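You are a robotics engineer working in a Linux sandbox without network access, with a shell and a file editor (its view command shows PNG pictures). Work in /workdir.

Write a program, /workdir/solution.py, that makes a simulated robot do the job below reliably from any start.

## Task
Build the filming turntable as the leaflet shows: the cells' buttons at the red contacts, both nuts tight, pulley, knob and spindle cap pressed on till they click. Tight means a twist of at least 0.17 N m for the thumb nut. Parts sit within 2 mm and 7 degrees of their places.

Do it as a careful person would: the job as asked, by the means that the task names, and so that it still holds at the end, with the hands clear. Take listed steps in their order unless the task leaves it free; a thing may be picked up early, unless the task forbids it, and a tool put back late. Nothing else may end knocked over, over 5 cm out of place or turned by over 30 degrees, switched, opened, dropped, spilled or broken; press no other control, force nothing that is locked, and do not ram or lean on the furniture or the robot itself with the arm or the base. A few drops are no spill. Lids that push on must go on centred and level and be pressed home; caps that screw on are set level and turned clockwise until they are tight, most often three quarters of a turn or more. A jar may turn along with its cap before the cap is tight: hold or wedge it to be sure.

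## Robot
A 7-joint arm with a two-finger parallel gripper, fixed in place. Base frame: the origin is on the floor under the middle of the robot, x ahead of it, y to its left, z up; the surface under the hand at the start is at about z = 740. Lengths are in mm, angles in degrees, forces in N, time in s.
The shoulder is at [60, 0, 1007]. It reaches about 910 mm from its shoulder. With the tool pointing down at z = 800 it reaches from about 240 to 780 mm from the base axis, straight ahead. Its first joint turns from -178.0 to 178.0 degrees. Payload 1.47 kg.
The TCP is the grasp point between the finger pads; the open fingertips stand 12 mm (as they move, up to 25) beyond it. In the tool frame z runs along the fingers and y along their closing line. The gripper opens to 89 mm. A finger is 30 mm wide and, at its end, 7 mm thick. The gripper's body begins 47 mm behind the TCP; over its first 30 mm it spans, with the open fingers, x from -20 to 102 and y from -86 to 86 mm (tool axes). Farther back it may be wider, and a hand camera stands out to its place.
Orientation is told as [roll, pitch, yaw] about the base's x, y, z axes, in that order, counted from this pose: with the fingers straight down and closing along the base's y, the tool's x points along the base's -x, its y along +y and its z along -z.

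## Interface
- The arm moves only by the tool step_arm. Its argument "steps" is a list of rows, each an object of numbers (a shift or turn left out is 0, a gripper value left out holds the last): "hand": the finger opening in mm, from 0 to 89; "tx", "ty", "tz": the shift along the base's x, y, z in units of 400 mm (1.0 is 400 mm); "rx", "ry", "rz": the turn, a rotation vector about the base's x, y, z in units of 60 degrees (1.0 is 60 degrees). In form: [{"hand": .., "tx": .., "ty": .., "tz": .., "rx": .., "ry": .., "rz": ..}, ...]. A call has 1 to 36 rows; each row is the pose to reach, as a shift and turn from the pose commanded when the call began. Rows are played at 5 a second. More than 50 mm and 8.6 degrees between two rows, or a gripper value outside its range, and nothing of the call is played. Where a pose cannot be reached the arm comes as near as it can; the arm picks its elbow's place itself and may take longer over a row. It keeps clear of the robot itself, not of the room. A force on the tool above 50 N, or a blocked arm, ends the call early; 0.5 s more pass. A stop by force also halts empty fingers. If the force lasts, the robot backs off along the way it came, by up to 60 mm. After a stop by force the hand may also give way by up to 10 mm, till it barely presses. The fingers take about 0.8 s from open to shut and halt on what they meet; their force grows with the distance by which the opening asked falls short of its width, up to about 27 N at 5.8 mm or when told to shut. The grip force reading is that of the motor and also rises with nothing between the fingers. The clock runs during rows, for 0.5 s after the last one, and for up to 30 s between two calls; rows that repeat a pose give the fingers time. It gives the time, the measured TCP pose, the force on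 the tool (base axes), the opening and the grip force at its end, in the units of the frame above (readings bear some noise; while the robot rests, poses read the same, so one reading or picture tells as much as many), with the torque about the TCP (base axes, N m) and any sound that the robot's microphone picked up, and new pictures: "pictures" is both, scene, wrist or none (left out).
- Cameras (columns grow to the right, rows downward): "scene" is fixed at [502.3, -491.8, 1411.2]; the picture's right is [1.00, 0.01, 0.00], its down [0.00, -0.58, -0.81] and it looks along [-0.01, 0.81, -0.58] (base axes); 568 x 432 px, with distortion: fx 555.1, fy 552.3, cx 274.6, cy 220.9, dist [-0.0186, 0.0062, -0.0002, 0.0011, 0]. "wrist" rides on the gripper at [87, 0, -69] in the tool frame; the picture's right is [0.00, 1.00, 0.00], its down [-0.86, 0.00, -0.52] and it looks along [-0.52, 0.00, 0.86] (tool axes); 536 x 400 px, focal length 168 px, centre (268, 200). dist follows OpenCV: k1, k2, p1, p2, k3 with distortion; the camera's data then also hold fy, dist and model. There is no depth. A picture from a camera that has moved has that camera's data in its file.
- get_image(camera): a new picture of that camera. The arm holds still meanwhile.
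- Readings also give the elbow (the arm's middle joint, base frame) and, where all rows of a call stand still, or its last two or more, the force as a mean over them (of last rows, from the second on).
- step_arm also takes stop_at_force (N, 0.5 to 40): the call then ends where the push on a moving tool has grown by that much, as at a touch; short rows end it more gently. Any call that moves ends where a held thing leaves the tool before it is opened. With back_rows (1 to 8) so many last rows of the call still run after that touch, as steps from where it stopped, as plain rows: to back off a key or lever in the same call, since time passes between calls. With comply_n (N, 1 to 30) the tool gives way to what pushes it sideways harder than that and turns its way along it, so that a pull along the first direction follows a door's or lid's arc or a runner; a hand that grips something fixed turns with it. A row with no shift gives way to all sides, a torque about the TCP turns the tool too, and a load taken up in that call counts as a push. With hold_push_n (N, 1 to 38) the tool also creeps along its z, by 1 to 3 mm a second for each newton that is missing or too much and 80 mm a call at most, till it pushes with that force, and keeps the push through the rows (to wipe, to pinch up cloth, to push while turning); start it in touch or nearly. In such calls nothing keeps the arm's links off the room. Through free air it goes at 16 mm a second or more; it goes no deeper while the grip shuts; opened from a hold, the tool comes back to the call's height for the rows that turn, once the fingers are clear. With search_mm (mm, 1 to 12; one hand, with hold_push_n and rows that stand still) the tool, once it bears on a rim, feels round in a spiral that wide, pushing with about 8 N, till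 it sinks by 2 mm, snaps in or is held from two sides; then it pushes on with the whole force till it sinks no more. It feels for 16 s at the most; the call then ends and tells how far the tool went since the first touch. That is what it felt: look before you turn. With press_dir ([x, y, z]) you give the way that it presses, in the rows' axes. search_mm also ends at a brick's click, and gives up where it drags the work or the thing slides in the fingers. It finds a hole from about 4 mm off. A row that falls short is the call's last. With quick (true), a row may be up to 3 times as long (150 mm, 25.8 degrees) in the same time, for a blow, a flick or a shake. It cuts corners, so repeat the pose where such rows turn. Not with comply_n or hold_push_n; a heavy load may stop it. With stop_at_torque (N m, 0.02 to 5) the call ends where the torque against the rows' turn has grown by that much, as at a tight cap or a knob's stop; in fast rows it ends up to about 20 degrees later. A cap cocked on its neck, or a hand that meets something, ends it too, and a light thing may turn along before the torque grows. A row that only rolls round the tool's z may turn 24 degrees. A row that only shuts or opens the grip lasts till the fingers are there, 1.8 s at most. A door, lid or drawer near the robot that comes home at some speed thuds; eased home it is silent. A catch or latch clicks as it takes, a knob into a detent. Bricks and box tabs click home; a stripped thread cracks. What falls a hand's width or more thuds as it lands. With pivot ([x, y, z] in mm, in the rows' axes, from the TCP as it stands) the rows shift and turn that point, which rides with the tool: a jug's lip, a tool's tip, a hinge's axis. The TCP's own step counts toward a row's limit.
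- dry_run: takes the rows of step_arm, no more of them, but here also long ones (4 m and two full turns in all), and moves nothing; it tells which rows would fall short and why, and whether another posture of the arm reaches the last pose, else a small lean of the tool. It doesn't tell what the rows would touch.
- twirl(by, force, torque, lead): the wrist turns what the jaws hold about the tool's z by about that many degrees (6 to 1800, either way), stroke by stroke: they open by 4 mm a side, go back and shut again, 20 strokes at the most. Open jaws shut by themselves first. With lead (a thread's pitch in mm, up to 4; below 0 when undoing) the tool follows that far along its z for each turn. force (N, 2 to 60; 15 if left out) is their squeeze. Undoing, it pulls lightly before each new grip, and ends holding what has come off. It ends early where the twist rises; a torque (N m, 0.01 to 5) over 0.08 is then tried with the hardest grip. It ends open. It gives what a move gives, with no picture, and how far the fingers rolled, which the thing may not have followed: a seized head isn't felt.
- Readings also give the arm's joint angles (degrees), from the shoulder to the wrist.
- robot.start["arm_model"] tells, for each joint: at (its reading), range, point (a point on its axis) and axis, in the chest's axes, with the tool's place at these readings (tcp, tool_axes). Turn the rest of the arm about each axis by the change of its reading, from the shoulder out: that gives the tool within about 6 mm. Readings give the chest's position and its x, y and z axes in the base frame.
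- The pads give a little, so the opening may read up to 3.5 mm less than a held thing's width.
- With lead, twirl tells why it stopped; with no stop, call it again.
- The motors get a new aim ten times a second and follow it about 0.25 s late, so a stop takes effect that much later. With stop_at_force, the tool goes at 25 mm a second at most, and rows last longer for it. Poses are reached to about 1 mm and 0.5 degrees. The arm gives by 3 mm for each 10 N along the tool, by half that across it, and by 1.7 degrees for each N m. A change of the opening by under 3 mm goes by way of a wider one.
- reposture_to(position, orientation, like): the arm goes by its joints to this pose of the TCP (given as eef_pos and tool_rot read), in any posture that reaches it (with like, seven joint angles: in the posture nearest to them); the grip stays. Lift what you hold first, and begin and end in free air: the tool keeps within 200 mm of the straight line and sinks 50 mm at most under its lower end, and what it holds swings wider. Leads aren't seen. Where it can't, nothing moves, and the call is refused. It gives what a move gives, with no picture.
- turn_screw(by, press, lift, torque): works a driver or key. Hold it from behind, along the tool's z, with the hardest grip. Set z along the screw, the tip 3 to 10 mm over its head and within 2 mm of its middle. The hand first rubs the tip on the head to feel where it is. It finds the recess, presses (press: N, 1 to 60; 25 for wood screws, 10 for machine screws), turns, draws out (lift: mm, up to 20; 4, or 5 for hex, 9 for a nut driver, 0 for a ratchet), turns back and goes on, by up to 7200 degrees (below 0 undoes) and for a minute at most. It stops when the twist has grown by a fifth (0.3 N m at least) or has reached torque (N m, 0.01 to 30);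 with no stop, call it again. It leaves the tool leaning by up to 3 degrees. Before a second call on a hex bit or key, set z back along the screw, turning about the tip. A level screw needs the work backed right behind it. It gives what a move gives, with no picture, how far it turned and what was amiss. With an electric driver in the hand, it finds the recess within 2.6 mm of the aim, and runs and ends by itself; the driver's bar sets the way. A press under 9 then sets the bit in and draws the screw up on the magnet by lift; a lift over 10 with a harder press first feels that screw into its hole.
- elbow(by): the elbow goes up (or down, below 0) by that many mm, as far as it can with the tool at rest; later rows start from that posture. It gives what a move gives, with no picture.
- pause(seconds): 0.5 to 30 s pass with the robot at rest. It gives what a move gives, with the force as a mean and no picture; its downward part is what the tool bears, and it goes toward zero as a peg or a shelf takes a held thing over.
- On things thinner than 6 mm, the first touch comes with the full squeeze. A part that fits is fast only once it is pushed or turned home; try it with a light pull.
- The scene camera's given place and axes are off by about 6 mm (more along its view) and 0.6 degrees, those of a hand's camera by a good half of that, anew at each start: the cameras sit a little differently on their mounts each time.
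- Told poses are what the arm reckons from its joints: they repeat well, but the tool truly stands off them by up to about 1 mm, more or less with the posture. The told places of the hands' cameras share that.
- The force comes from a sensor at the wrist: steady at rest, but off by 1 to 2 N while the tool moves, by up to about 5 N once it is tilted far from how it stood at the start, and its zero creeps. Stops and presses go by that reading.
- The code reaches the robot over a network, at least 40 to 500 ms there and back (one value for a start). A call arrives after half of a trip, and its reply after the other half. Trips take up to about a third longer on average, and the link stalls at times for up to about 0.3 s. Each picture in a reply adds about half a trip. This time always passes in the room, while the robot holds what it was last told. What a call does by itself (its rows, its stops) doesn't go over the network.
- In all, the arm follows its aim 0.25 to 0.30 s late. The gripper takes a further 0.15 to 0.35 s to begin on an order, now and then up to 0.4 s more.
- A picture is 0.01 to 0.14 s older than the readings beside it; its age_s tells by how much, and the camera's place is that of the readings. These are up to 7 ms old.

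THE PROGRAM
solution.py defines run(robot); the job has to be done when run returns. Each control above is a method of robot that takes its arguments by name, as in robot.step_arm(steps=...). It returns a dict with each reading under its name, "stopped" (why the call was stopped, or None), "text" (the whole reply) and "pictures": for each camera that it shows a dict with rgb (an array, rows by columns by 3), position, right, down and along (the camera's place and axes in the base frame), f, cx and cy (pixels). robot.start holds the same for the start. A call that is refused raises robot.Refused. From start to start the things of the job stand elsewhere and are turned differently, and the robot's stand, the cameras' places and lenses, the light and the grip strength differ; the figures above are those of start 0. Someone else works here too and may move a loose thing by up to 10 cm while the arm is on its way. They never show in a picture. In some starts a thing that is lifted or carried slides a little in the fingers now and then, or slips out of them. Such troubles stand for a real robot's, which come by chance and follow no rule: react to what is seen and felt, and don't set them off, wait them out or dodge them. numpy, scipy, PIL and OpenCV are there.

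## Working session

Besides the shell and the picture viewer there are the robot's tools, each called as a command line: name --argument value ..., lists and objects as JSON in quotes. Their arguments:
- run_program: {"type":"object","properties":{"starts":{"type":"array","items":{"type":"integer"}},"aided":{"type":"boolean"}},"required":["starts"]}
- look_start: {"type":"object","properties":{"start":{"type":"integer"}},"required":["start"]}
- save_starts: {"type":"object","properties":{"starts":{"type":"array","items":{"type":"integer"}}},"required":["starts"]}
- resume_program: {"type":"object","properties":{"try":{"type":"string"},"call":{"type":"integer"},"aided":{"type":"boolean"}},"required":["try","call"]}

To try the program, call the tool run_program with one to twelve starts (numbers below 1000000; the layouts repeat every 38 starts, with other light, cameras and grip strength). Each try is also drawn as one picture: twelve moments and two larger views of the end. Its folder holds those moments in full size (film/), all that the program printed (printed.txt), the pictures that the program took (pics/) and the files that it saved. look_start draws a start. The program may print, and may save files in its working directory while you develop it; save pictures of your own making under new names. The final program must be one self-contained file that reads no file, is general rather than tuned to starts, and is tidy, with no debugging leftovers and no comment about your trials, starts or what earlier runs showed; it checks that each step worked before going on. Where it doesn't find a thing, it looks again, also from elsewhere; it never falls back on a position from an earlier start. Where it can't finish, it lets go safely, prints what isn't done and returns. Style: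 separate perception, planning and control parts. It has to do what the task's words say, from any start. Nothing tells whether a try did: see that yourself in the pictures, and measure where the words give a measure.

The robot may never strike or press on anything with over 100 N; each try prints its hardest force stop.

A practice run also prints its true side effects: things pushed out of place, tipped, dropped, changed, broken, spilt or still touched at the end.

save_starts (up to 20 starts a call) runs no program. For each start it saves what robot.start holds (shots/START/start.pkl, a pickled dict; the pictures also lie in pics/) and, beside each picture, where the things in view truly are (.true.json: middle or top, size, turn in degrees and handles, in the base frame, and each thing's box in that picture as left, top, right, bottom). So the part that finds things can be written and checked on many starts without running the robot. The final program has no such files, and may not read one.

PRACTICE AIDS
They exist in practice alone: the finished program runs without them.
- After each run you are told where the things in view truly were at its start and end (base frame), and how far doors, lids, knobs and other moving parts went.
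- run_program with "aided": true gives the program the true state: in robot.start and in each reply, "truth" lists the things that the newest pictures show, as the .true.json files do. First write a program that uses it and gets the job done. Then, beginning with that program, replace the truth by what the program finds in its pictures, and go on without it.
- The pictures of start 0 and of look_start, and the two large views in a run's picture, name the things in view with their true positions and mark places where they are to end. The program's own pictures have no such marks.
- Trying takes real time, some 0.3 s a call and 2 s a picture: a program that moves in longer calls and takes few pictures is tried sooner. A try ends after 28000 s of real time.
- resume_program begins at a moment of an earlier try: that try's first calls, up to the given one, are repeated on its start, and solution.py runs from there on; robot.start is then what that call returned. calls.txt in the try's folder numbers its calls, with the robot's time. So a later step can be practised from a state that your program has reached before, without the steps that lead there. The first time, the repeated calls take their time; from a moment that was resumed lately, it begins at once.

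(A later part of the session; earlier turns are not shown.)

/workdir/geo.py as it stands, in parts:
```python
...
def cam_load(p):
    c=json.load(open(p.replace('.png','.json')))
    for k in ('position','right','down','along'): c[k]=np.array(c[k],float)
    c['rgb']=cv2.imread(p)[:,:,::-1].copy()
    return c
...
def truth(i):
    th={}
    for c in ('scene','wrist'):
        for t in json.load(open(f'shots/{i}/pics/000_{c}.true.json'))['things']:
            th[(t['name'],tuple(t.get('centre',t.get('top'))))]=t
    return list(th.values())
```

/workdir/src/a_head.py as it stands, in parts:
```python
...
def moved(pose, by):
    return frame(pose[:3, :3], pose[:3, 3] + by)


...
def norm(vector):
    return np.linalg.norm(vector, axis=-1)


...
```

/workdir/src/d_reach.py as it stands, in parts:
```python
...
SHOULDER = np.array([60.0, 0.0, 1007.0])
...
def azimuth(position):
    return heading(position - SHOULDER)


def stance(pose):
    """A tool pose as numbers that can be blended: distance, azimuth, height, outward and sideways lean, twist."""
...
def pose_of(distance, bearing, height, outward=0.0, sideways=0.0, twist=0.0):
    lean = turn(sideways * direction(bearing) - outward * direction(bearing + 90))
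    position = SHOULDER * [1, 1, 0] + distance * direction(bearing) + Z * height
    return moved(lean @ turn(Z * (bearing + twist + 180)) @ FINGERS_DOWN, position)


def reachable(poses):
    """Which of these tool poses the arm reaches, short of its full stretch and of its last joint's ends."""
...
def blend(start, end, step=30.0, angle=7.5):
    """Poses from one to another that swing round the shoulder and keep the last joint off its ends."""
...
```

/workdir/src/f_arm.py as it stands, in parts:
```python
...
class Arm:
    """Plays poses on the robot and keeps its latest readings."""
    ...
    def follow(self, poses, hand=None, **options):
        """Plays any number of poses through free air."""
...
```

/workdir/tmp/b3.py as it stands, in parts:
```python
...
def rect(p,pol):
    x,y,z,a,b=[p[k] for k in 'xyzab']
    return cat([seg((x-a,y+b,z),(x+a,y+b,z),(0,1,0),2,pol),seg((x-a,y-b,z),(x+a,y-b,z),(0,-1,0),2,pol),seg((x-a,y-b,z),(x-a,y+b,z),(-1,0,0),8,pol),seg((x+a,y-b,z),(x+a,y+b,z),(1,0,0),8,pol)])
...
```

```bash
cd /workdir; cat src/d_reach.py src/f_arm.py; cat geo.py; cat tmp/crop.py; cat ba.py; cat tmp/collect_tail.py
```

```text
# ======================================================================================================================
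# Planning: reach
# ======================================================================================================================

SHOULDER = np.array([60.0, 0.0, 1007.0])
ARM_SPAN = 638.0                     # shoulder to wrist, a little short of the stretched arm
WRIST_BACK, WRIST_ASIDE = 247.0, 76.0
TWIST_LIMIT = 155.0                  # of the last joint, counted from the camera facing away from the shoulder
FINGERS_DOWN = turn(Y * 180)


def azimuth(position):
    return heading(position - SHOULDER)


def stance(pose):
    """A tool pose as numbers that can be blended: distance, azimuth, height, outward and sideways lean, twist."""
    position, along = pose[:3, 3], pose[:3, 2]
    bearing = azimuth(position)
    axis = unit(np.cross(-Z, along)) * np.degrees(np.arccos(np.clip(-along[2], -1, 1)))
    twist = wrap(yaw_of(turn(-axis) @ pose) - bearing)
    return np.array([norm((position - SHOULDER)[:2]), bearing, position[2],
                     -axis @ direction(bearing + 90), axis @ direction(bearing), twist])


def pose_of(distance, bearing, height, outward=0.0, sideways=0.0, twist=0.0):
    lean = turn(sideways * direction(bearing) - outward * direction(bearing + 90))
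    position = SHOULDER * [1, 1, 0] + distance * direction(bearing) + Z * height
    return moved(lean @ turn(Z * (bearing + twist + 180)) @ FINGERS_DOWN, position)


def reachable(poses):
    """Which of these tool poses the arm reaches, short of its full stretch and of its last joint's ends."""
    along = poses[..., :3, 2]
    flange = poses[..., :3, 3] - WRIST_BACK * along - SHOULDER
    aside = unit(flange - (flange * along).sum(-1, keepdims=True) * along)
    twist = np.degrees(np.arccos(np.clip((aside * poses[..., :3, 0]).sum(-1), -1, 1)))
    return (norm(flange - WRIST_ASIDE * aside) < ARM_SPAN) & (twist < TWIST_LIMIT)


def blend(start, end, step=30.0, angle=7.5):
    """Poses from one to another that swing round the shoulder and keep the last joint off its ends."""
    first, last = stance(start), stance(end)
    change = last - first
    change[1] = wrap(change[1])
    length = norm(np.array([change[0], np.radians(change[1]) * max(first[0], last[0]), change[2]]))
    turning = norm(change[3:5]) + abs(change[1] + change[5]) + np.radians(abs(change[1])) * norm(last[3:5])
    count = int(max(1, np.ceil(length / step), np.ceil(turning / angle)))
    return [pose_of(*(first + change * k / count)) for k in range(1, count)] + [end]


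def line(start, end, step=30.0, angle=7.5):
    """Poses along the straight line from one to another."""
    way, swing = end[:3, 3] - start[:3, 3], turn_between(start, end)
    count = int(max(1, np.ceil(norm(way) / step), np.ceil(norm(swing) / angle)))
    return [frame((turn(swing * k / count) @ start)[:3, :3], start[:3, 3] + way * k / count)
            for k in range(1, count + 1)]


# ======================================================================================================================
# Control
# ======================================================================================================================

class Arm:
    """Plays poses on the robot and keeps its latest readings."""

    def __init__(self, robot):
        self.robot = robot
        self.read(robot.start)
        self.aim = self.pose

    def read(self, reply):
        self.reply = reply
        rotation = Rotation.from_euler('xyz', reply['tool_rot'], degrees=True).as_matrix()
        self.pose = frame(rotation @ FINGERS_DOWN[:3, :3], reply['eef_pos'])
        self.width = reply['gripper_width']
        self.force = np.array(reply['ft_force'])
        self.torque = np.array(reply['torque'])
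        self.stopped = reply['stopped']
        return reply

    def rows(self, poses, hand=None):
        rows = []
        for pose in poses:
            values = np.concatenate([(pose[:3, 3] - self.aim[:3, 3]) / 400, turn_between(self.aim, pose) / 60])
            rows.append(dict(zip(('tx', 'ty', 'tz', 'rx', 'ry', 'rz'), values.tolist())))
            if hand is not None:
                rows[-1]['hand'] = float(hand)
        return rows

    def play(self, poses, hand=None, **options):
        """One call of step_arm. Where the tool ends away from the last pose, the aim is taken from the reading."""
        self.read(self.robot.step_arm(steps=self.rows(poses, hand), **options))
        self.aim = poses[-1]
        self.miss = norm(self.pose[:3, 3] - self.aim[:3, 3])
        if self.stopped or self.miss > 1.6 or norm(turn_between(self.pose, self.aim)) > 0.8:
            self.aim = self.pose

    def follow(self, poses, hand=None, **options):
        """Plays any number of poses through free air."""
        while poses:
            count = 1
            while count < min(len(poses), 34) and norm(turn_between(self.aim, poses[count])) < 160:
                count += 1
            now, poses = poses[:count], poses[count:]
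            if poses or self.aim is not now[-1]:
                self.play(now + ([] if poses else now[-1:]), hand, **({} if poses else options))
            if self.stopped:
                raise Trouble('the arm was stopped: ' + self.stopped)
            if self.miss > 12:
                raise Trouble('the arm fell short of a pose')

    def raise_elbow(self):
        if abs(self.reply['joint angles'][4]) > 20:
            self.read(self.robot.elbow(by=150))
import numpy as np, cv2, json, pickle
def cam_load(p):
    c=json.load(open(p.replace('.png','.json')))
    for k in ('position','right','down','along'): c[k]=np.array(c[k],float)
    c['rgb']=cv2.imread(p)[:,:,::-1].copy()
    return c
def K(c): return np.array([[c['f'],0,c['cx']],[0,c.get('fy',c['f']),c['cy']],[0,0,1.]])
def proj(c,P):
    P=np.asarray(P,float); R=np.array([c['right'],c['down'],c['along']])
    q=(P.reshape(-1,3)-c['position'])@R.T
    d=np.array(c.get('dist',np.zeros(5)),float)
    u,_=cv2.projectPoints(q,np.zeros(3),np.zeros(3),K(c),d)
    return u.reshape(P.shape[:-1]+(2,))
def ray(c,uv):
    uv=np.asarray(uv,float); d=np.array(c.get('dist',np.zeros(5)),float)
    n=cv2.undistortPoints(uv.reshape(-1,1,2),K(c),d).reshape(-1,2)
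    r=n[:,:1]*c['right']+n[:,1:]*c['down']+c['along']
    return r.reshape(uv.shape[:-1]+(3,))
def onz(c,uv,z):
    r=ray(c,uv); return c['position']+r*((z-c['position'][2])/r[...,2:])
def truth(i):
    th={}
    for c in ('scene','wrist'):
        for t in json.load(open(f'shots/{i}/pics/000_{c}.true.json'))['things']:
            th[(t['name'],tuple(t.get('centre',t.get('top'))))]=t
    return list(th.values())
import sys; sys.path.insert(0,'.')
from geo import *
def look(c,P,half,n=400,up=None):
    """virtual pinhole view aimed at P; half = half width in mm at P"""
    P=np.array(P,float); z=P-c['position']; d=np.linalg.norm(z); z/=d
    if up is None: up=np.array([0,0,1.]) if z[2]>-0.97 else c['down']
    x=np.cross(z,up); x/=np.linalg.norm(x); y=np.cross(z,x)
    g=(np.arange(n)+.5)/n*2*half-half; u,v=np.meshgrid(g,g)
    m=proj(c,P+u[...,None]*x+v[...,None]*y).astype(np.float32)
    return cv2.remap(c['rgb'][:,:,::-1],m[...,0],m[...,1],cv2.INTER_LANCZOS4)
def grid(ims,w):
    ims=list(ims)
    while len(ims)%w: ims.append(np.zeros_like(ims[0]))
    return np.vstack([np.hstack(ims[i:i+w]) for i in range(0,len(ims),w)])
def Rz(a):
    a=np.radians(a); return np.array([[np.cos(a),-np.sin(a),0],[np.sin(a),np.cos(a),0],[0,0,1]])
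def ortho(c,o,R,box,z,s,ticks=10):
    u,v=np.meshgrid(np.arange(box[0],box[1],1/s)+.5/s,np.arange(box[3],box[2],-1/s)-.5/s)
    P=np.stack([u,v,u*0+z],-1)@R.T+o
    m=proj(c,P).astype(np.float32)
    m[((P-c['position'])@c['along'])<1]=-10
    im=cv2.remap(c['rgb'][:,:,::-1],m[...,0],m[...,1],cv2.INTER_LANCZOS4)
    if ticks:
        for x in range(int(np.ceil(box[0]/ticks))*ticks,int(box[1]),ticks):
            for y in range(int(np.ceil(box[2]/ticks))*ticks,int(box[3]),ticks):
                cv2.circle(im,(int((x-box[0])*s),int((box[3]-y)*s)),1,(0,255,0),-1)
            if x%(2*ticks)==0: cv2.putText(im,str(x),(int((x-box[0])*s)-8,12),0,0.4,(0,255,255),1)
        for y in range(int(np.ceil(box[2]/ticks))*ticks,int(box[3]),ticks):
            if y%(2*ticks)==0: cv2.putText(im,str(y),(0,int((box[3]-y)*s)+4),0,0.4,(0,255,255),1)
    return im
from tmp.crop import *
from scipy.optimize import least_squares
from scipy.spatial.transform import Rotation as Rot
from scipy.ndimage import map_coordinates
def fix(c,h):
    c=dict(c); R=np.array([c['right'],c['down'],c['along']]).T
    c['position']=c['position']+R@h[:3]
    R=R@Rot.from_rotvec(h[3:6],degrees=True).as_matrix()
    c['right'],c['down'],c['along']=R.T
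    if len(h)>6: c['f']=c['f']+h[6]
    return c
def pj(c,P):
    q=(P-c['position'])@np.array([c['right'],c['down'],c['along']]).T
    return q[:,:2]/np.maximum(q[:,2:],1)*c['f']+[c['cx'],c['cy']]
def circ(x,y,z,r,n=24,pol=1):
    a=np.arange(n)*2*np.pi/n; N=np.stack([np.cos(a),np.sin(a),0*a],1)
    return np.array([x,y,z])+r*N,N,np.full(n,pol)
def seg(a,b,nrm,n=20,pol=1):
    t=(np.arange(n)[:,None]+.5)/n
    return np.array(a)*(1-t)+np.array(b)*t,np.tile(np.array(nrm,float),(n,1)),np.full(n,pol)
def cat(L): return [np.concatenate(k) for k in zip(*L)]
def edges(c,P,N,pol,w,chan=None,thr=6):
    # pol=1: inside brighter; 0: any (colour)
    u=pj(c,P); T=np.cross([0,0,1.],N); t=pj(c,P+.1*T)-u; n=np.stack([t[:,1],-t[:,0]],1); n/=np.linalg.norm(n,axis=1,keepdims=True)+1e-9
    n*=np.sign(((pj(c,P+.1*N)-u)*n).sum(1))[:,None]
    s=np.arange(-w-.5,w+.51,.25); S=u[:,None]+n[:,None]*s[None,:,None]
    im=c.setdefault('fl',c['rgb'].astype(np.float32))
    pr=cv2.remap(im,S[...,0].astype(np.float32),S[...,1].astype(np.float32),cv2.INTER_CUBIC)
    g=pr[:,:-4]-pr[:,4:]; s=s[2:-2]
    G=np.where(pol[:,None]==0,np.linalg.norm(g,axis=2)/1.7,g.mean(2)*pol[:,None])
    k=np.argmax(G,1); kk=np.clip(k,1,len(s)-2); i=np.arange(len(k))
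    a,b,d=G[i,kk-1],G[i,kk],G[i,kk+1]
    off=s[kk]+.25*np.clip(.5*(a-d)/np.minimum(a-2*b+d,-1e-6),-1,1)
    ok=(k==kk)&(b>thr)&(u[:,0]>5)&(u[:,0]<530)&(u[:,1]>5)&(u[:,1]<350)&~((u[:,1]>228)&(np.abs(np.abs(u[:,0]-268)-110)<55))
    return u+n*off[:,None],n,ok
def solve(cams,model,par,free,ws=(4,3,2,1.5,1.5),jit=0,verbose=True):
    par=dict(par); J=np.zeros((len(cams),3))
    def world(p):
        P,N,pol=model(p); R=Rz(p['yaw'])
        return P@R.T+[p['X'],p['Y'],p['Z']],N@R.T,pol
    def cam(p,i,J):
        c=fix(cams[i],np.array([p['h%d'%k] for k in range(7)])); c['position']=c['position']+J[i]; c['cx']=c['cx']+p.get('dcx',0); c['cy']=c['cy']+p.get('dcy',0); return c
    for c in cams: c['fl']=c['rgb'].astype(np.float32)
    for w in ws:
        P,N,pol=world(par); obs=[edges(cam(par,i,J),P,N,pol,w) for i in range(len(cams))]
        def res(x):
            p=dict(par); p.update(zip(free,x)); P,_,_=world(p); Jx=x[len(free):].reshape(-1,3) if jit else J
            r=[((pj(cam(p,i,Jx),P)-u)*n).sum(1)[ok] for i,(u,n,ok) in enumerate(obs)]
            if jit: r.append(Jx.ravel()/jit*.5)
            return np.concatenate(r)
        x0=np.array([par[k] for k in free]+(list(J.ravel()) if jit else []),float)
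        s=least_squares(res,x0,loss='cauchy',f_scale=max(.25,w/5),max_nfev=15)
        par.update(zip(free,s.x))
        if jit: J=s.x[len(free):].reshape(-1,3)
    r=res(s.x)
    if verbose: print('n',len(r),'mad',np.median(np.abs(r)).round(3),{k:round(float(par[k]),2) for k in free}); 
    return par,J,[cam(par,i,J) for i in range(len(cams))],world
def overlay(c,P,at,half,n=400):
    at=np.array(at,float); im=look(c,at,half,n); z=at-c['position']; d=np.linalg.norm(z); z/=d
    up=np.array([0,0,1.]) if z[2]>-0.97 else c['down']
    x=np.cross(z,up); x/=np.linalg.norm(x); y=np.cross(z,x)
    q=P-c['position']; q=q*(d/(q@z))[:,None]
    for a,b in zip((q@x+half)/2/half*n-.5,(q@y+half)/2/half*n-.5): cv2.circle(im,(int(a*16),int(b*16)),16,(0,255,0),-1,cv2.LINE_AA,4)
    return im

import pickle
def run(robot):
    arm=Arm(robot); data=[]
    base=[t for t in robot.start['truth'] if t['name']=='turntable base'][0]
    b=np.array(base['centre'],float); b[2]=740; az=azimuth(b); r=norm((b-SHOULDER)[:2])
    def shot(tag,pose,hand=89):
        assert reachable(pose),(tag,stance(pose))
        arm.follow(blend(arm.aim,pose,45),hand=hand,pictures='wrist')
        o=arm.reply; p=dict(o['pictures']['wrist']); 
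        data.append(dict(tag=tag,pic=p,pose=arm.pose,width=arm.width,truth=o['truth']))

    arm.follow(blend(arm.aim,pose_of(430,30,1010,22,0,0),45))

    shot('high',pose_of(430,30,1010,22,0,0))
    def cam(al,ac,h=230):
        c=b+direction(az-90)*al+direction(az)*ac+Z*h
        return pose_of(norm((c-SHOULDER)[:2])-50,azimuth(c),c[2]-97,25,0,0)
    for al in (-330,-165,0,165,330): shot('survey',cam(al,-170))
    for al in (330,110,-110,-320): shot('survey',cam(al,-10))
    arm.follow(blend(arm.aim,pose_of(r-75,az,860)))
    for tw in (0,70,140,-70,-140): shot('calib',pose_of(r-75,az,835,0,0,tw))
    for d in data: d['pic']['rgb']=cv2.imencode('.png',d['pic']['rgb'])[1]
    pickle.dump(data,open('data.pkl','wb'))
```

View /workdir/start0/pics/000_scene.png

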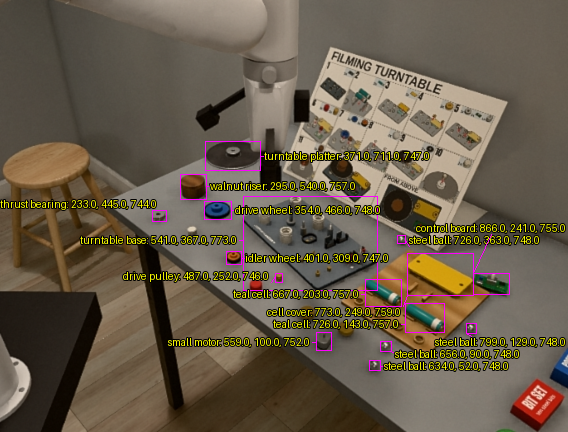

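```bash
cd /workdir; ls runs/003_start0/pics runs/005_start24/pics runs/006_start24/pics | head -220 | tr '\n' ' '; cat tmp/leaf.py; python3 -c "
from geo import *
for t in truth(0): print(t)
"
```

```text
runs/003_start0/pics: 000_scene.json 000_scene.png 000_wrist.json 000_wrist.png 002_scene.json 002_scene.png 002_wrist.json 002_wrist.png 003_wrist.json 003_wrist.png 004_wrist.json 004_wrist.png 006_wrist.json 006_wrist.png 007_wrist.json 007_wrist.png 008_wrist.json 008_wrist.png 010_wrist.json 010_wrist.png 011_wrist.json 011_wrist.png 012_wrist.json 012_wrist.png 014_wrist.json 014_wrist.png 015_wrist.json 015_wrist.png 016_wrist.json 016_wrist.png 019_wrist.json 019_wrist.png 021_wrist.json 021_wrist.png 022_wrist.json 022_wrist.png 023_wrist.json 023_wrist.png 025_wrist.json 025_wrist.png 026_wrist.json 026_wrist.png 027_wrist.json 027_wrist.png 028_wrist.json 028_wrist.png 030_wrist.json 030_wrist.png 031_scene.json 031_scene.png 031_wrist.json 031_wrist.png  runs/005_start24/pics: 000_scene.json 000_scene.png 000_wrist.json 000_wrist.png 002_wrist.json 002_wrist.png 003_wrist.json 003_wrist.png 005_wrist.json 005_wrist.png 006_wrist.json 006_wrist.png 007_wrist.json 007_wrist.png 009_wrist.json 009_wrist.png 010_wrist.json 010_wrist.png 011_wrist.json 011_wrist.png 013_wrist.json 013_wrist.png 014_wrist.json 014_wrist.png 016_wrist.json 016_wrist.png 017_wrist.json 017_wrist.png 018_wrist.json 018_wrist.png 020_wrist.json 020_wrist.png 021_wrist.json 021_wrist.png 022_wrist.json 022_wrist.png 025_wrist.json 025_wrist.png 027_wrist.json 027_wrist.png 028_wrist.json 028_wrist.png 034_wrist.json 034_wrist.png 035_wrist.json 035_wrist.png 039_wrist.json 039_wrist.png 040_wrist.json 040_wrist.png 044_wrist.json 044_wrist.png 045_wrist.json 045_wrist.png 049_wrist.json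 049_wrist.png 050_wrist.json 050_wrist.png 054_wrist.json 054_wrist.png 055_wrist.json 055_wrist.png 059_wrist.json 059_wrist.png 060_wrist.json 060_wrist.png 064_wrist.json 064_wrist.png 065_wrist.json 065_wrist.png 069_wrist.json 069_wrist.png 070_wrist.json 070_wrist.png 074_wrist.json 074_wrist.png 075_wrist.json 075_wrist.png 079_wrist.json 079_wrist.png 080_wrist.json 080_wrist.png 084_scene.json 084_scene.png 084_wrist.json 084_wrist.png 085_scene.json 085_scene.png 085_wrist.json 085_wrist.png 086_scene.json 086_scene.png 086_wrist.json 086_wrist.png 087_scene.json 087_scene.png 087_wrist.json 087_wrist.png 088_scene.json 088_scene.png 088_wrist.json 088_wrist.png 089_scene.json 089_scene.png 089_wrist.json 089_wrist.png  runs/006_start24/pics: 000_scene.json 000_scene.png 000_wrist.json 000_wrist.png 053_wrist.json 053_wrist.png 054_wrist.json 054_wrist.png 055_wrist.json 055_wrist.png 061_scene.json 061_scene.png 061_wrist.json 061_wrist.png 062_scene.json 062_scene.png 074_wrist.json 074_wrist.png 075_wrist.json 075_wrist.png 076_wrist.json 076_wrist.png 082_scene.json 082_scene.png 082_wrist.json 082_wrist.png 083_scene.json 083_scene.png 094_wrist.json 094_wrist.png 096_wrist.json 096_wrist.png 097_wrist.json 097_wrist.png 102_scene.json 102_scene.png 102_wrist.json 102_wrist.png 103_scene.json 103_scene.png 114_wrist.json 114_wrist.png 115_wrist.json 115_wrist.png 116_wrist.json 116_wrist.png 121_scene.json 121_scene.png 121_wrist.json 121_wrist.png 122_scene.json 122_scene.png 132_wrist.json 132_wrist.png 133_wrist.json 133_wrist.png 134_wrist.json import sys; sys.path.insert(0,'.')
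from geo import *
import glob
A=np.array([516.4,654.7,740]); B=np.array([813.1,353.3,740]); up=np.array([103,101,265.]); up/=np.linalg.norm(up)
ex=(B-A)/np.linalg.norm(B-A)
def rect(p,u0,u1,v0,v1,s):
    c=cam_load(p)
    u,v=np.meshgrid(np.arange(u0,u1,1/s),np.arange(v1,v0,-1/s))
    P=A+u[...,None]*ex+v[...,None]*up
    m=proj(c,P).astype(np.float32)
    return cv2.remap(c['rgb'][:,:,::-1],m[...,0],m[...,1],cv2.INTER_LANCZOS4)
if __name__=='__main__':
    fs=sorted(glob.glob('runs/003_start0/pics/*wrist.png'))[1:13]
    ims=[]
    for f in fs:
        im=rect(f,-10,430,-10,310,1.2); cv2.putText(im,f[-13:-10],(5,20),0,0.7,(0,0,255),2); ims.append(im)
    cv2.imwrite('tmp/a.png',np.vstack([np.hstack(ims[i:i+3]) for i in range(0,12,3)]))
{'name': 'turntable base', 'centre': [541.0, 367.0, 773.0], 'size': [260.0, 144.0, 67.0], 'yaw': -56.0, 'tilt': 0, 'foot_top_z': [740.0, 807.0], 'box': [259, 113, 408, 236]}
{'name': 'small motor', 'centre': [559.0, 100.0, 752.0], 'size': [19.0, 25.0, 25.0], 'yaw': -29.0, 'tilt': 0, 'foot_top_z': [740.0, 765.0], 'box': [193, 187, 208, 201]}
{'name': 'idler wheel', 'centre': [401.0, 309.0, 747.0], 'size': [28.0, 28.0, 14.0], 'yaw': -34.0, 'tilt': 0, 'foot_top_z': [740.0, 754.0], 'box': [302, 96, 321, 116]}
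{'name': 'thrust bearing', 'centre': [233.0, 445.0, 744.0], 'size': [28.0, 28.0, 9.0], 'yaw': -123.0, 'tilt': 0, 'foot_top_z': [740.0, 749.0]}
{'name': 'drive wheel', 'centre': [354.0, 466.0, 748.0], 'size': [56.0, 56.0, 17.0], 'yaw': -34.0, 'tilt': 0, 'foot_top_z': [740.0, 757.0], 'box': [402, 41, 450, 92]}
{'name': 'steel ball', 'centre': [726.0, 363.0, 748.0], 'size': [16.0, 16.0, 16.0], 'yaw': 30.0, 'tilt': 0, 'foot_top_z': [740.0, 756.0], 'box': [313, 247, 319, 254]}
{'name': 'steel ball', 'centre': [634.0, 52.0, 748.0], 'size': [16.0, 16.0, 16.0], 'yaw': -95.0, 'tilt': 0, 'foot_top_z': [740.0, 756.0], 'box': [182, 219, 190, 226]}
{'name': 'steel ball', 'centre': [799.0, 129.0, 748.0], 'size': [16.0, 16.0, 16.0], 'yaw': 152.0, 'tilt': 0, 'foot_top_z': [740.0, 756.0]}
{'name': 'steel ball', 'centre': [656.0, 90.0, 748.0], 'size': [16.0, 16.0, 16.0], 'yaw': 13.0, 'tilt': 0, 'foot_top_z': [740.0, 756.0], 'box': [201, 226, 208, 233]}
{'name': 'cell cover', 'centre': [773.0, 249.0, 759.0], 'size': [106.0, 54.0, 4.0], 'yaw': -45.0, 'tilt': 0, 'foot_top_z': [757.0, 761.0], 'box': [252, 252, 293, 279]}
{'name': 'control board', 'centre': [866.0, 241.0, 755.0], 'size': [58.0, 36.0, 22.0], 'yaw': -25.0, 'tilt': 11, 'foot_top_z': [740.0, 770.0], 'box': [259, 276, 277, 289]}
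{'name': 'turntable platter', 'centre': [371.0, 711.0, 747.0], 'size': [140.0, 140.0, 15.0], 'yaw': -131.0, 'tilt': 0, 'foot_top_z': [740.0, 755.0], 'box': [522, 80, 536, 131]}
{'name': 'walnut riser', 'centre': [295.0, 540.0, 757.0], 'size': [54.0, 54.0, 34.0], 'yaw': 164.0, 'tilt': 0, 'foot_top_z': [740.0, 774.0], 'box': [479, 0, 536, 38]}
{'name': 'drive pulley', 'centre': [487.0, 252.0, 746.0], 'size': [12.0, 12.0, 12.0], 'yaw': -96.0, 'tilt': 0, 'foot_top_z': [740.0, 752.0], 'box': [271, 155, 278, 164]}
{'name': 'teal cell', 'centre': [667.0, 203.0, 757.0], 'size': [65.0, 18.0, 18.0], 'yaw': -45.0, 'tilt': 11, 'foot_top_z': [746.0, 768.0], 'box': [241, 225, 265, 246]}
{'name': 'teal cell', 'centre': [726.0, 143.0, 757.0], 'size': [65.0, 18.0, 18.0], 'yaw': -45.0, 'tilt': 11, 'foot_top_z': [746.0, 768.0], 'box': [220, 244, 241, 263]}
```

```bash
cd /workdir; python3 - <<'E'
from tmp.leaf import *
ims=[rect(f'runs/003_start0/pics/{k:03d}_wrist.png',-10,430,-10,310,1.8) for k in (11,12,14,15)]
cv2.imwrite('tmp/a.png',np.vstack([np.hstack(ims[:2]),np.hstack(ims[2:])]))
E
```

```text
(no output)
```

View /workdir/tmp/a.png

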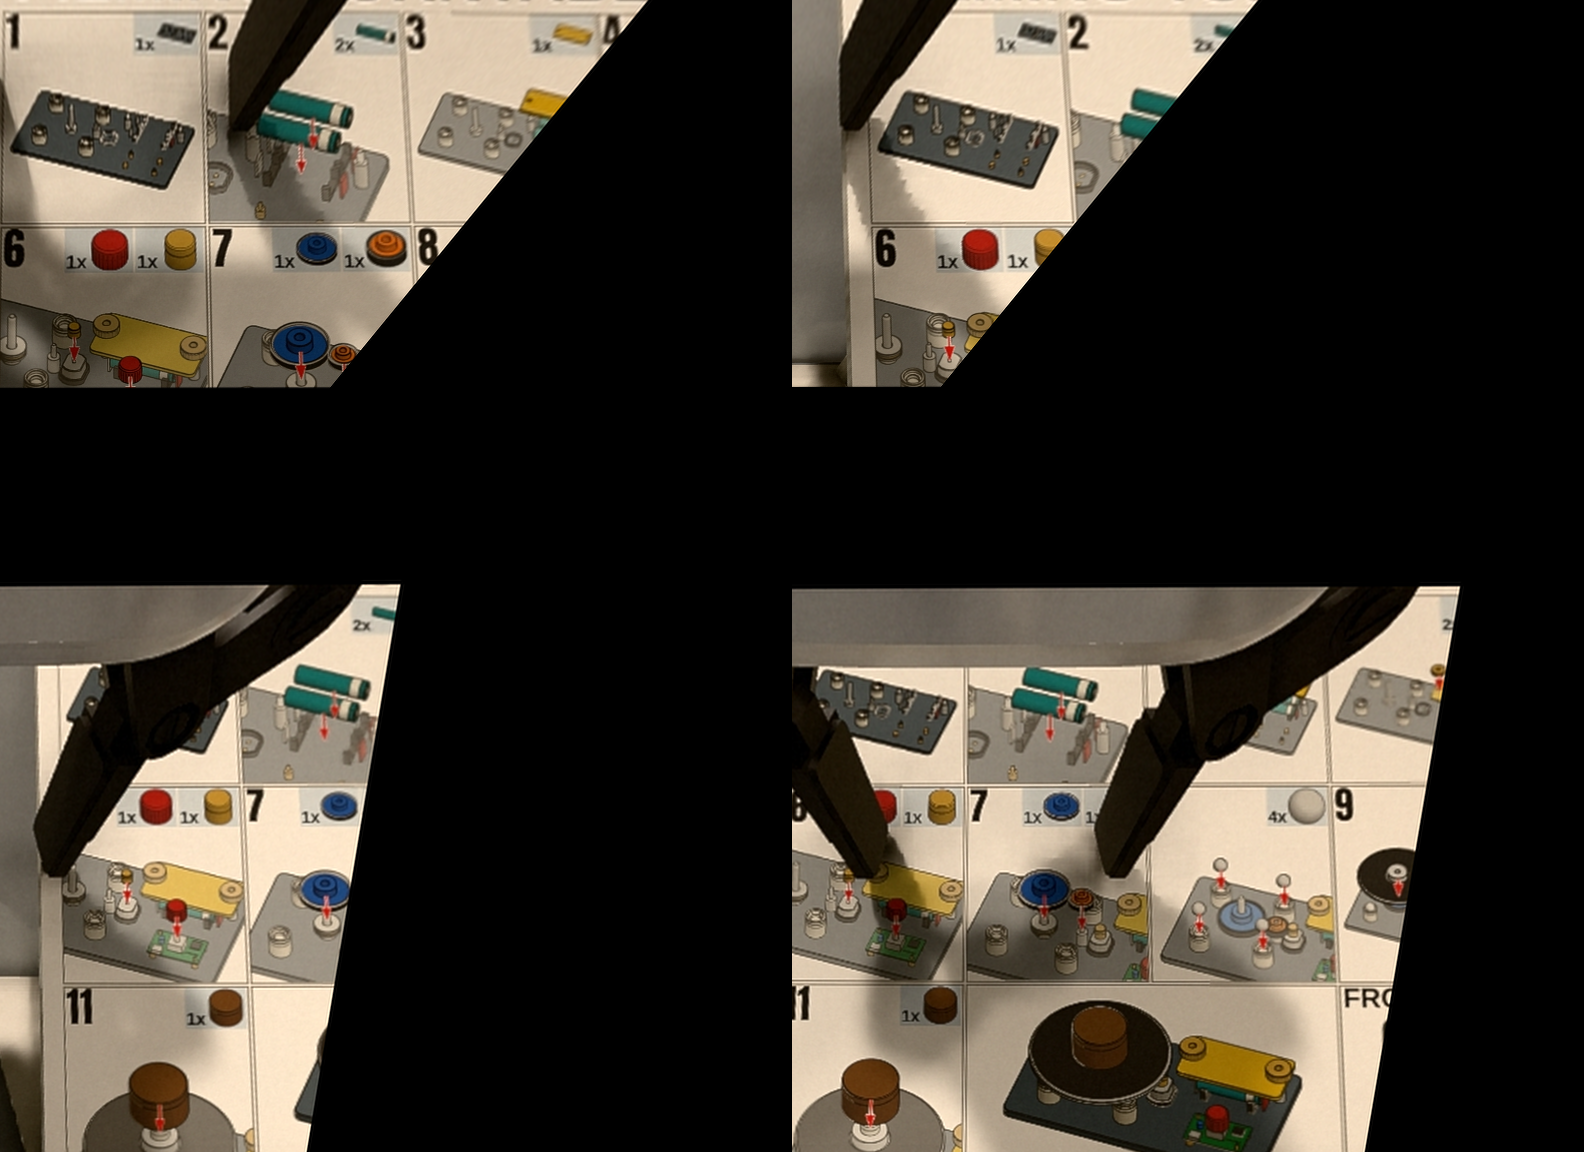

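```bash
cd /workdir; python3 - <<'E'
from tmp.leaf import *
f=lambda k:f'runs/003_start0/pics/{k:03d}_wrist.png'
ims=[rect(f(14),60,120,85,135,8),rect(f(15),20,80,85,135,8),rect(f(15),195,255,-10,40,8)]
im2=[rect(f(16),0,440,-20,300,1.6)]
a=np.hstack(ims); b=np.zeros((im2[0].shape[0],a.shape[1],3),np.uint8); b[:,:im2[0].shape[1]]=im2[0]
cv2.imwrite('tmp/a.png',np.vstack([a,b]))
E
```

```text
(no output)
```

View /workdir/tmp/a.png

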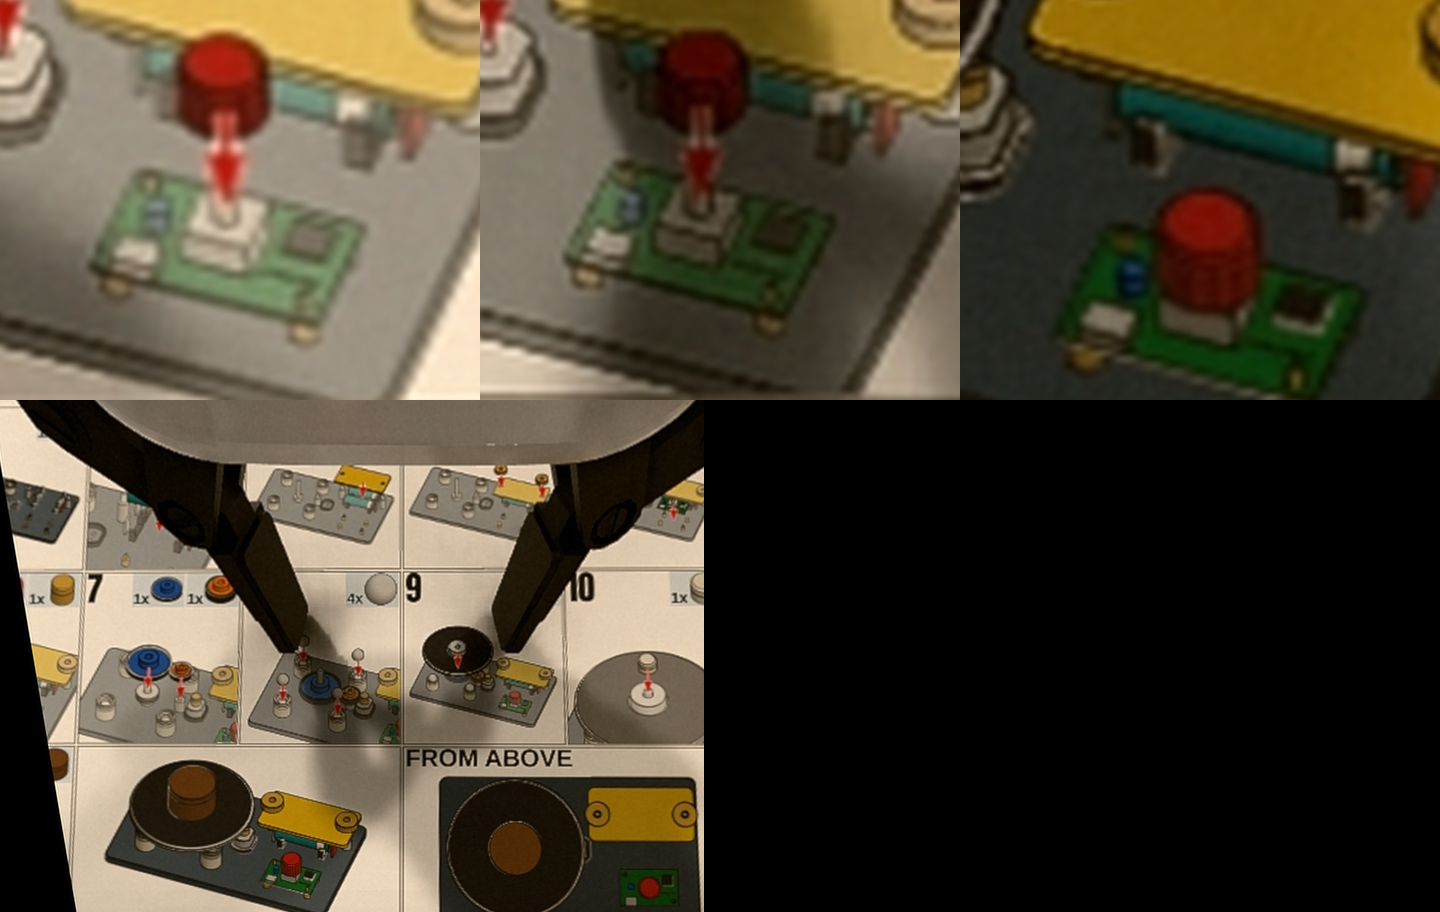

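```bash
cd /workdir; python3 - <<'E'
from ba import *
import glob,pickle
cal=pickle.load(open('tmp/cal24.pkl','rb')); print(type(cal), [type(x) for x in cal] if isinstance(cal,(list,tuple)) else cal.keys())
print(cal[0] if isinstance(cal,(list,tuple)) else '')
T=truth(24)
for t in T: print(t['name'],t['centre'],t['yaw'],t['tilt'],t['foot_top_z'])
for f in sorted(glob.glob('runs/005_start24/pics/*wrist.png')):
    c=cam_load(f); 
    d=[(np.linalg.norm(np.array(t['centre'])-c['position']).round(),t['name']) for t in T]
    d.sort(); print(f[-13:-10],c['position'].round(),d[:3])
E
```

```text
<class 'tuple'> [<class 'dict'>, <class 'list'>]
{'X': np.float64(495.41420872431024), 'Y': np.float64(326.00879404197343), 'Z': np.float64(749.6613958954046), 'yaw': np.float64(-48.253741015307924), 'cz': np.float64(25.96596013387267), 'cr': np.float64(11.542313699084168), 'sz': np.float64(7.659102910040343), 'sr': np.float64(3.7431327130327214), 'pz': 6, 'gx': np.float64(9.715921069102427), 'gy0': np.float64(4.468956422686907), 'gy1': np.float64(-5.519259732770127), 'gz': np.float64(1.9717696221701673), 'gr': np.float64(2.0789626311139524), 'cx0': np.float64(-92.06543247864576), 'cy0': np.float64(38.32735565048011), 'cx1': np.float64(-14.11656452872398), 'cy1': np.float64(38.406865963977864), 'cx2': np.float64(-92.0019155768321), 'cy2': np.float64(-39.62144831539416), 'cx3': np.float64(-14.050543435510944), 'cy3': np.float64(-39.53161809572799), 'sx0': np.float64(55.90378865484831), 'sy0': np.float64(-25.45490483708686), 'sx1': np.float64(103.8649770348356), 'sy1': np.float64(-25.395764207149405), 'sx2': np.float64(55.93029973889527), 'sy2': np.float64(-51.40988238347101), 'sx3': np.float64(103.93065221368347), 'sy3': np.float64(-51.33890323641882), 'h0': np.float64(0.36539111920712447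), 'h1': np.float64(2.7705149799521487), 'h2': np.float64(4.410666333962489), 'h3': np.float64(0.13279057134011965), 'h4': np.float64(0.16317898865703084), 'h5': np.float64(-0.45437409314287097), 'h6': 0}
turntable base [496.0, 327.0, 773.0] -48.0 0 [740.0, 807.0]
small motor [425.0, 229.0, 752.0] -107.0 0 [740.0, 765.0]
idler wheel [139.0, 486.0, 747.0] 162.0 0 [740.0, 754.0]
thrust bearing [237.0, 315.0, 744.0] 63.0 0 [740.0, 749.0]
drive wheel [222.0, 412.0, 748.0] -97.0 0 [740.0, 757.0]
steel ball [447.0, 151.0, 748.0] -142.0 0 [740.0, 756.0]
steel ball [496.0, 24.0, 748.0] -127.0 0 [740.0, 756.0]
steel ball [378.0, 119.0, 748.0] 48.0 0 [740.0, 756.0]
steel ball [684.0, -26.0, 748.0] -142.0 0 [740.0, 756.0]
cell cover [712.0, 162.0, 759.0] -44.0 0 [757.0, 761.0]
control board [453.0, 67.0, 759.0] -61.0 32 [740.0, 778.0]
turntable platter [317.0, 498.0, 747.0] -44.0 0 [740.0, 755.0]
walnut riser [193.0, 539.0, 757.0] -37.0 0 [740.0, 774.0]
drive pulley [385.0, 195.0, 746.0] 150.0 0 [740.0, 752.0]
teal cell [606.0, 114.0, 757.0] -44.0 11 [746.0, 768.0]
teal cell [666.0, 55.0, 757.0] -44.0 11 [746.0, 768.0]
000 [ 375.   26. 1081.] [(np.float64(334.0), 'control board'), (np.float64(346.0), 'steel ball'), (np.float64(355.0), 'steel ball')]
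002 [ 336.  246. 1019.] [(np.float64(282.0), 'drive pulley'), (np.float64(282.0), 'small motor'), (np.float64(300.0), 'thrust bearing')]
003 [380. 387. 899.] [(np.float64(181.0), 'turntable base'), (np.float64(199.0), 'turntable platter'), (np.float64(220.0), 'drive wheel')]
005 [433. 328. 900.] [(np.float64(141.0), 'turntable base'), (np.float64(178.0), 'small motor'), (np.float64(209.0), 'drive pulley')]
006 [488. 283. 900.] [(np.float64(134.0), 'turntable base'), (np.float64(169.0), 'small motor'), (np.float64(204.0), 'drive pulley')]
007 [515. 254. 899.] [(np.float64(147.0), 'turntable base'), (np.float64(174.0), 'small motor'), (np.float64(195.0), 'steel ball')]
009 [511. 309. 899.] [(np.float64(128.0), 'turntable base'), (np.float64(188.0), 'small motor'), (np.float64(228.0), 'steel ball')]
010 [465. 362. 899.] [(np.float64(134.0), 'turntable base'), (np.float64(202.0), 'small motor'), (np.float64(240.0), 'drive pulley')]
011 [432. 427. 899.] [(np.float64(173.0), 'turntable base'), (np.float64(204.0), 'turntable platter'), (np.float64(247.0), 'small motor')]
013 [364. 473. 899.] [(np.float64(161.0), 'turntable platter'), (np.float64(216.0), 'drive wheel'), (np.float64(232.0), 'walnut riser')]
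014 [461. 389. 899.] [(np.float64(145.0), 'turntable base'), (np.float64(220.0), 'small motor'), (np.float64(236.0), 'turntable platter')]
016 [508. 338. 900.] [(np.float64(128.0), 'turntable base'), (np.float64(201.0), 'small motor'), (np.float64(243.0), 'drive pulley')]
017 [555. 285. 900.] [(np.float64(146.0), 'turntable base'), (np.float64(205.0), 'small motor'), (np.float64(228.0), 'teal cell')]
018 [601. 210. 899.] [(np.float64(171.0), 'teal cell'), (np.float64(185.0), 'cell cover'), (np.float64(202.0), 'turntable base')]
020 [539. 248. 899.] [(np.float64(155.0), 'turntable base'), (np.float64(187.0), 'small motor'), (np.float64(202.0), 'steel ball')]
021 [507. 314. 899.] [(np.float64(127.0), 'turntable base'), (np.float64(189.0), 'small motor'), (np.float64(229.0), 'drive pulley')]
022 [467. 359. 899.] [(np.float64(133.0), 'turntable base'), (np.float64(200.0), 'small motor'), (np.float64(238.0), 'drive pulley')]
025 [426. 345. 889.] [(np.float64(136.0), 'turntable base'), (np.float64(179.0), 'small motor'), (np.float64(211.0), 'drive pulley')]
027 [473. 293. 889.] [(np.float64(123.0), 'turntable base'), (np.float64(159.0), 'small motor'), (np.float64(195.0), 'drive pulley')]
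028 [520. 241. 889.] [(np.float64(147.0), 'turntable base'), (np.float64(167.0), 'small motor'), (np.float64(183.0), 'steel ball')]
034 [393. 222. 901.] [(np.float64(152.0), 'small motor'), (np.float64(157.0), 'drive pulley'), (np.float64(177.0), 'steel ball')]
035 [340. 210. 861.] [(np.float64(125.0), 'drive pulley'), (np.float64(140.0), 'small motor'), (np.float64(150.0), 'steel ball')]
039 [422.  72. 875.] [(np.float64(120.0), 'control board'), (np.float64(142.0), 'steel ball'), (np.float64(151.0), 'steel ball')]
040 [367.  82. 874.] [(np.float64(132.0), 'steel ball'), (np.float64(144.0), 'control board'), (np.float64(164.0), 'steel ball')]
044 [605.  90. 875.] [(np.float64(120.0), 'teal cell'), (np.float64(137.0), 'teal cell'), (np.float64(173.0), 'cell cover')]
045 [551. 102. 874.] [(np.float64(130.0), 'teal cell'), (np.float64(155.0), 'control board'), (np.float64(158.0), 'steel ball')]
049 [680. 165. 861.] [(np.float64(107.0), 'cell cover'), (np.float64(138.0), 'teal cell'), (np.float64(152.0), 'teal cell')]
050 [625. 170. 861.] [(np.float64(120.0), 'teal cell'), (np.float64(135.0), 'cell cover'), (np.float64(161.0), 'teal cell')]
054 [354. 188. 902.] [(np.float64(159.0), 'drive pulley'), (np.float64(170.0), 'steel ball'), (np.float64(171.0), 'small motor')]
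055 [299. 178. 862.] [(np.float64(145.0), 'drive pulley'), (np.float64(150.0), 'steel ball'), (np.float64(175.0), 'small motor')]
059 [213. 294. 861.] [(np.float64(122.0), 'thrust bearing'), (np.float64(164.0), 'drive wheel'), (np.float64(230.0), 'drive pulley')]
060 [171. 258. 861.] [(np.float64(146.0), 'thrust bearing'), (np.float64(198.0), 'drive wheel'), (np.float64(252.0), 'drive pulley')]
064 [200. 388. 861.] [(np.float64(118.0), 'drive wheel'), (np.float64(143.0), 'thrust bearing'), (np.float64(162.0), 'idler wheel')]
065 [164. 346. 861.] [(np.float64(141.0), 'thrust bearing'), (np.float64(143.0), 'drive wheel'), (np.float64(182.0), 'idler wheel')]
069 [123. 458. 862.] [(np.float64(119.0), 'idler wheel'), (np.float64(150.0), 'walnut riser'), (np.float64(158.0), 'drive wheel')]
070 [ 96. 409. 861.] [(np.float64(144.0), 'idler wheel'), (np.float64(169.0), 'drive wheel'), (np.float64(193.0), 'walnut riser')]
074 [175. 512. 874.] [(np.float64(122.0), 'walnut riser'), (np.float64(135.0), 'idler wheel'), (np.float64(168.0), 'drive wheel')]
075 [144. 466. 874.] [(np.float64(129.0), 'idler wheel'), (np.float64(146.0), 'walnut riser'), (np.float64(158.0), 'drive wheel')]
079 [293. 475. 861.] [(np.float64(119.0), 'turntable platter'), (np.float64(148.0), 'drive wheel'), (np.float64(158.0), 'walnut riser')]
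080 [253. 439. 861.] [(np.float64(120.0), 'drive wheel'), (np.float64(144.0), 'turntable platter'), (np.float64(156.0), 'walnut riser')]
084 [313. 199. 969.] [(np.float64(235.0), 'drive pulley'), (np.float64(244.0), 'steel ball'), (np.float64(246.0), 'small motor')]
085 [313. 199. 969.] [(np.float64(235.0), 'drive pulley'), (np.float64(244.0), 'steel ball'), (np.float64(246.0), 'small motor')]
086 [313. 199. 969.] [(np.float64(235.0), 'drive pulley'), (np.float64(244.0), 'steel ball'), (np.float64(246.0), 'small motor')]
087 [313. 199. 969.] [(np.float64(235.0), 'drive pulley'), (np.float64(244.0), 'steel ball'), (np.float64(246.0), 'small motor')]
088 [313. 199. 969.] [(np.float64(235.0), 'drive pulley'), (np.float64(244.0), 'steel ball'), (np.float64(246.0), 'small motor')]
089 [313. 199. 969.] [(np.float64(235.0), 'drive pulley'), (np.float64(244.0), 'steel ball'), (np.float64(246.0), 'small motor')]
```

```bash
cd /workdir; python3 - <<'E'
from geo import *
for i in range(38):
    T=truth(i); d=lambda t:np.hypot(t['centre'][0]-60,t['centre'][1])
    b=[t for t in T if t['name']=='turntable base']; bo=[t for t in T if t['name']=='control board']; co=[t for t in T if t['name']=='cell cover']
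    if not b: print(i,'nobase'); continue
    b=b[0]; az=np.degrees(np.arctan2(b['centre'][1],b['centre'][0]-60))
    print(i,'base r%d az%d rel%d'%(d(b),az,(b['yaw']-az+180)%360-180),'board',[(int(d(t)),t['tilt'],t['foot_top_z'][0]) for t in bo],'cover',[int(d(t)) for t in co],'max',int(max(d(t) for t in T if 'centre' in t)),len(T))
E
```

```text
0 base r605 az37 rel-93 board [(841, 11, 740.0)] cover [755] max 841 16
1 base r590 az29 rel-123 board [(332, 0, 740.0)] cover [559] max 739 16
2 base r606 az50 rel-96 board [(479, 0, 740.0)] cover [703] max 750 16
3 base r647 az54 rel-99 board [(469, 0, 740.0)] cover [692] max 761 16
4 base r592 az36 rel-77 board [(767, 8, 740.0)] cover [710] max 767 16
5 base r695 az53 rel-105 board [(751, 0, 740.0)] cover [762] max 769 16
6 base r550 az54 rel-100 board [(538, 0, 748.0)] cover [607] max 668 16
7 base r571 az54 rel-93 board [(574, 0, 740.0)] cover [662] max 745 16
8 base r709 az52 rel-96 board [(835, 0, 740.0)] cover [728] max 835 16
9 base r680 az45 rel-93 board [(808, 0, 748.0)] cover [780] max 819 16
10 base r573 az-22 rel-71 board [(831, 0, 740.0)] cover [733] max 831 16
11 base r626 az53 rel-94 board [(504, 24, 740.0)] cover [695] max 780 16
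12 base r681 az44 rel-90 board [(619, 14, 740.0)] cover [804] max 804 16
13 base r587 az40 rel-89 board [(554, 0, 740.0)] cover [710] max 755 16
14 base r575 az41 rel-93 board [(538, 8, 740.0)] cover [688] max 738 16
15 base r560 az60 rel-105 board [(549, 0, 740.0)] cover [589] max 677 16
16 base r593 az52 rel-96 board [(451, 0, 740.0)] cover [655] max 723 16
17 base r544 az45 rel-92 board [(719, 0, 740.0)] cover [637] max 719 16
18 base r598 az51 rel-97 board [(669, 10, 740.0)] cover [655] max 713 16
19 base r652 az52 rel-92 board [(432, 0, 740.0)] cover [688] max 734 16
20 base r651 az48 rel-109 board [(759, 0, 740.0)] cover [767] max 767 16
21 base r655 az53 rel82 board [(570, 0, 740.0)] cover [753] max 789 16
22 base r597 az53 rel-100 board [(425, 24, 740.0)] cover [667] max 697 16
23 base r528 az53 rel-98 board [(632, 8, 740.0)] cover [606] max 702 16
24 base r545 az36 rel-84 board [(398, 32, 740.0)] cover [671] max 671 16
25 base r706 az45 rel-93 board [(709, 0, 740.0)] cover [781] max 781 16
26 base r665 az40 rel-90 board [(706, 0, 740.0)] cover [800] max 804 16
27 base r553 az46 rel-92 board [(679, 8, 740.0)] cover [677] max 740 16
28 base r604 az46 rel-93 board [(465, 0, 740.0)] cover [681] max 695 16
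29 base r635 az44 rel78 board [(466, 22, 740.0)] cover [713] max 801 16
30 base r694 az38 rel-80 board [(564, 0, 740.0)] cover [819] max 819 16
31 base r599 az39 rel-84 board [(539, 0, 740.0)] cover [710] max 736 16
32 base r701 az48 rel-92 board [(569, 0, 740.0)] cover [760] max 760 16
33 base r594 az43 rel-96 board [(757, 0, 740.0)] cover [697] max 757 16
34 base r641 az51 rel-91 board [(435, 0, 740.0)] cover [694] max 803 16
35 base r679 az46 rel-95 board [(506, 0, 740.0)] cover [765] max 799 16
36 base r704 az44 rel-92 board [(577, 0, 740.0)] cover [779] max 779 16
37 base r658 az44 rel-89 board [(711, 0, 740.0)] cover [731] max 731 16
```

```bash
cd /workdir; python3 - <<'E'
from geo import *
for t in truth(6): print(t['name'],t['centre'],t['yaw'],t['tilt'],t['foot_top_z'])
T={t['name']:t['centre'] for t in truth(6)}
open('tmp/tail.py','w').write('''
import pickle
T=%r
def run(robot):
    arm=Arm(robot); data=[]
    def shot(tag,pose,hand=89):
        assert reachable(pose),(tag,stance(pose))
        arm.follow(blend(arm.aim,pose,45),hand=hand,pictures='wrist')
        o=arm.reply; p=dict(o['pictures']['wrist']); 
        data.append(dict(tag=tag,pic=p,pose=arm.pose,width=arm.width,truth=o['truth']))
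    for name,z in (('turntable base',835),('control board',797),('cell cover',797),('teal cell',797),('small motor',790)):
        b=np.array(T[name],float); az=azimuth(b); r=norm((b-SHOULDER)[:2])
        off=75 if name=='turntable base' else 40
        arm.follow(blend(arm.aim,moved(arm.aim,Z*50)))
        arm.follow(blend(arm.aim,pose_of(r-off,az,860)))
        for tw in (0,70,140,-70,-140): shot(name,pose_of(r-off,az,z,0,0,tw))
    for d in data: d['pic']['rgb']=cv2.imencode('.png',d['pic']['rgb'])[1]
    pickle.dump(data,open('data.pkl','wb'))
'''%T)
E
cat src/a_head.py src/d_reach.py src/f_arm.py tmp/tail.py > solution.py
```

```text
turntable base [378.0, 449.0, 773.0] -46.0 0 [740.0, 807.0]
small motor [571.0, 33.0, 752.0] -80.0 0 [740.0, 765.0]
idler wheel [127.0, 519.0, 747.0] 145.0 0 [740.0, 754.0]
thrust bearing [255.0, 405.0, 744.0] -119.0 0 [740.0, 749.0]
drive wheel [61.0, 442.0, 748.0] -13.0 0 [740.0, 757.0]
steel ball [125.0, 380.0, 748.0] 143.0 0 [740.0, 756.0]
steel ball [394.0, 227.0, 748.0] 53.0 103 [737.0, 759.0]
steel ball [664.0, 286.0, 748.0] 32.0 0 [740.0, 756.0]
steel ball [479.0, 114.0, 748.0] 0.0 0 [740.0, 756.0]
cell cover [596.0, 285.0, 759.0] -45.0 0 [757.0, 761.0]
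control board [503.0, 307.0, 759.0] 70.0 0 [748.0, 770.0]
turntable platter [224.0, 605.0, 747.0] -43.0 0 [740.0, 755.0]
walnut riser [78.0, 637.0, 757.0] 139.0 0 [740.0, 774.0]
drive pulley [387.0, 291.0, 746.0] 81.0 0 [740.0, 752.0]
teal cell [490.0, 238.0, 757.0] -45.0 11 [746.0, 768.0]
teal cell [549.0, 179.0, 757.0] -45.0 11 [746.0, 768.0]
```

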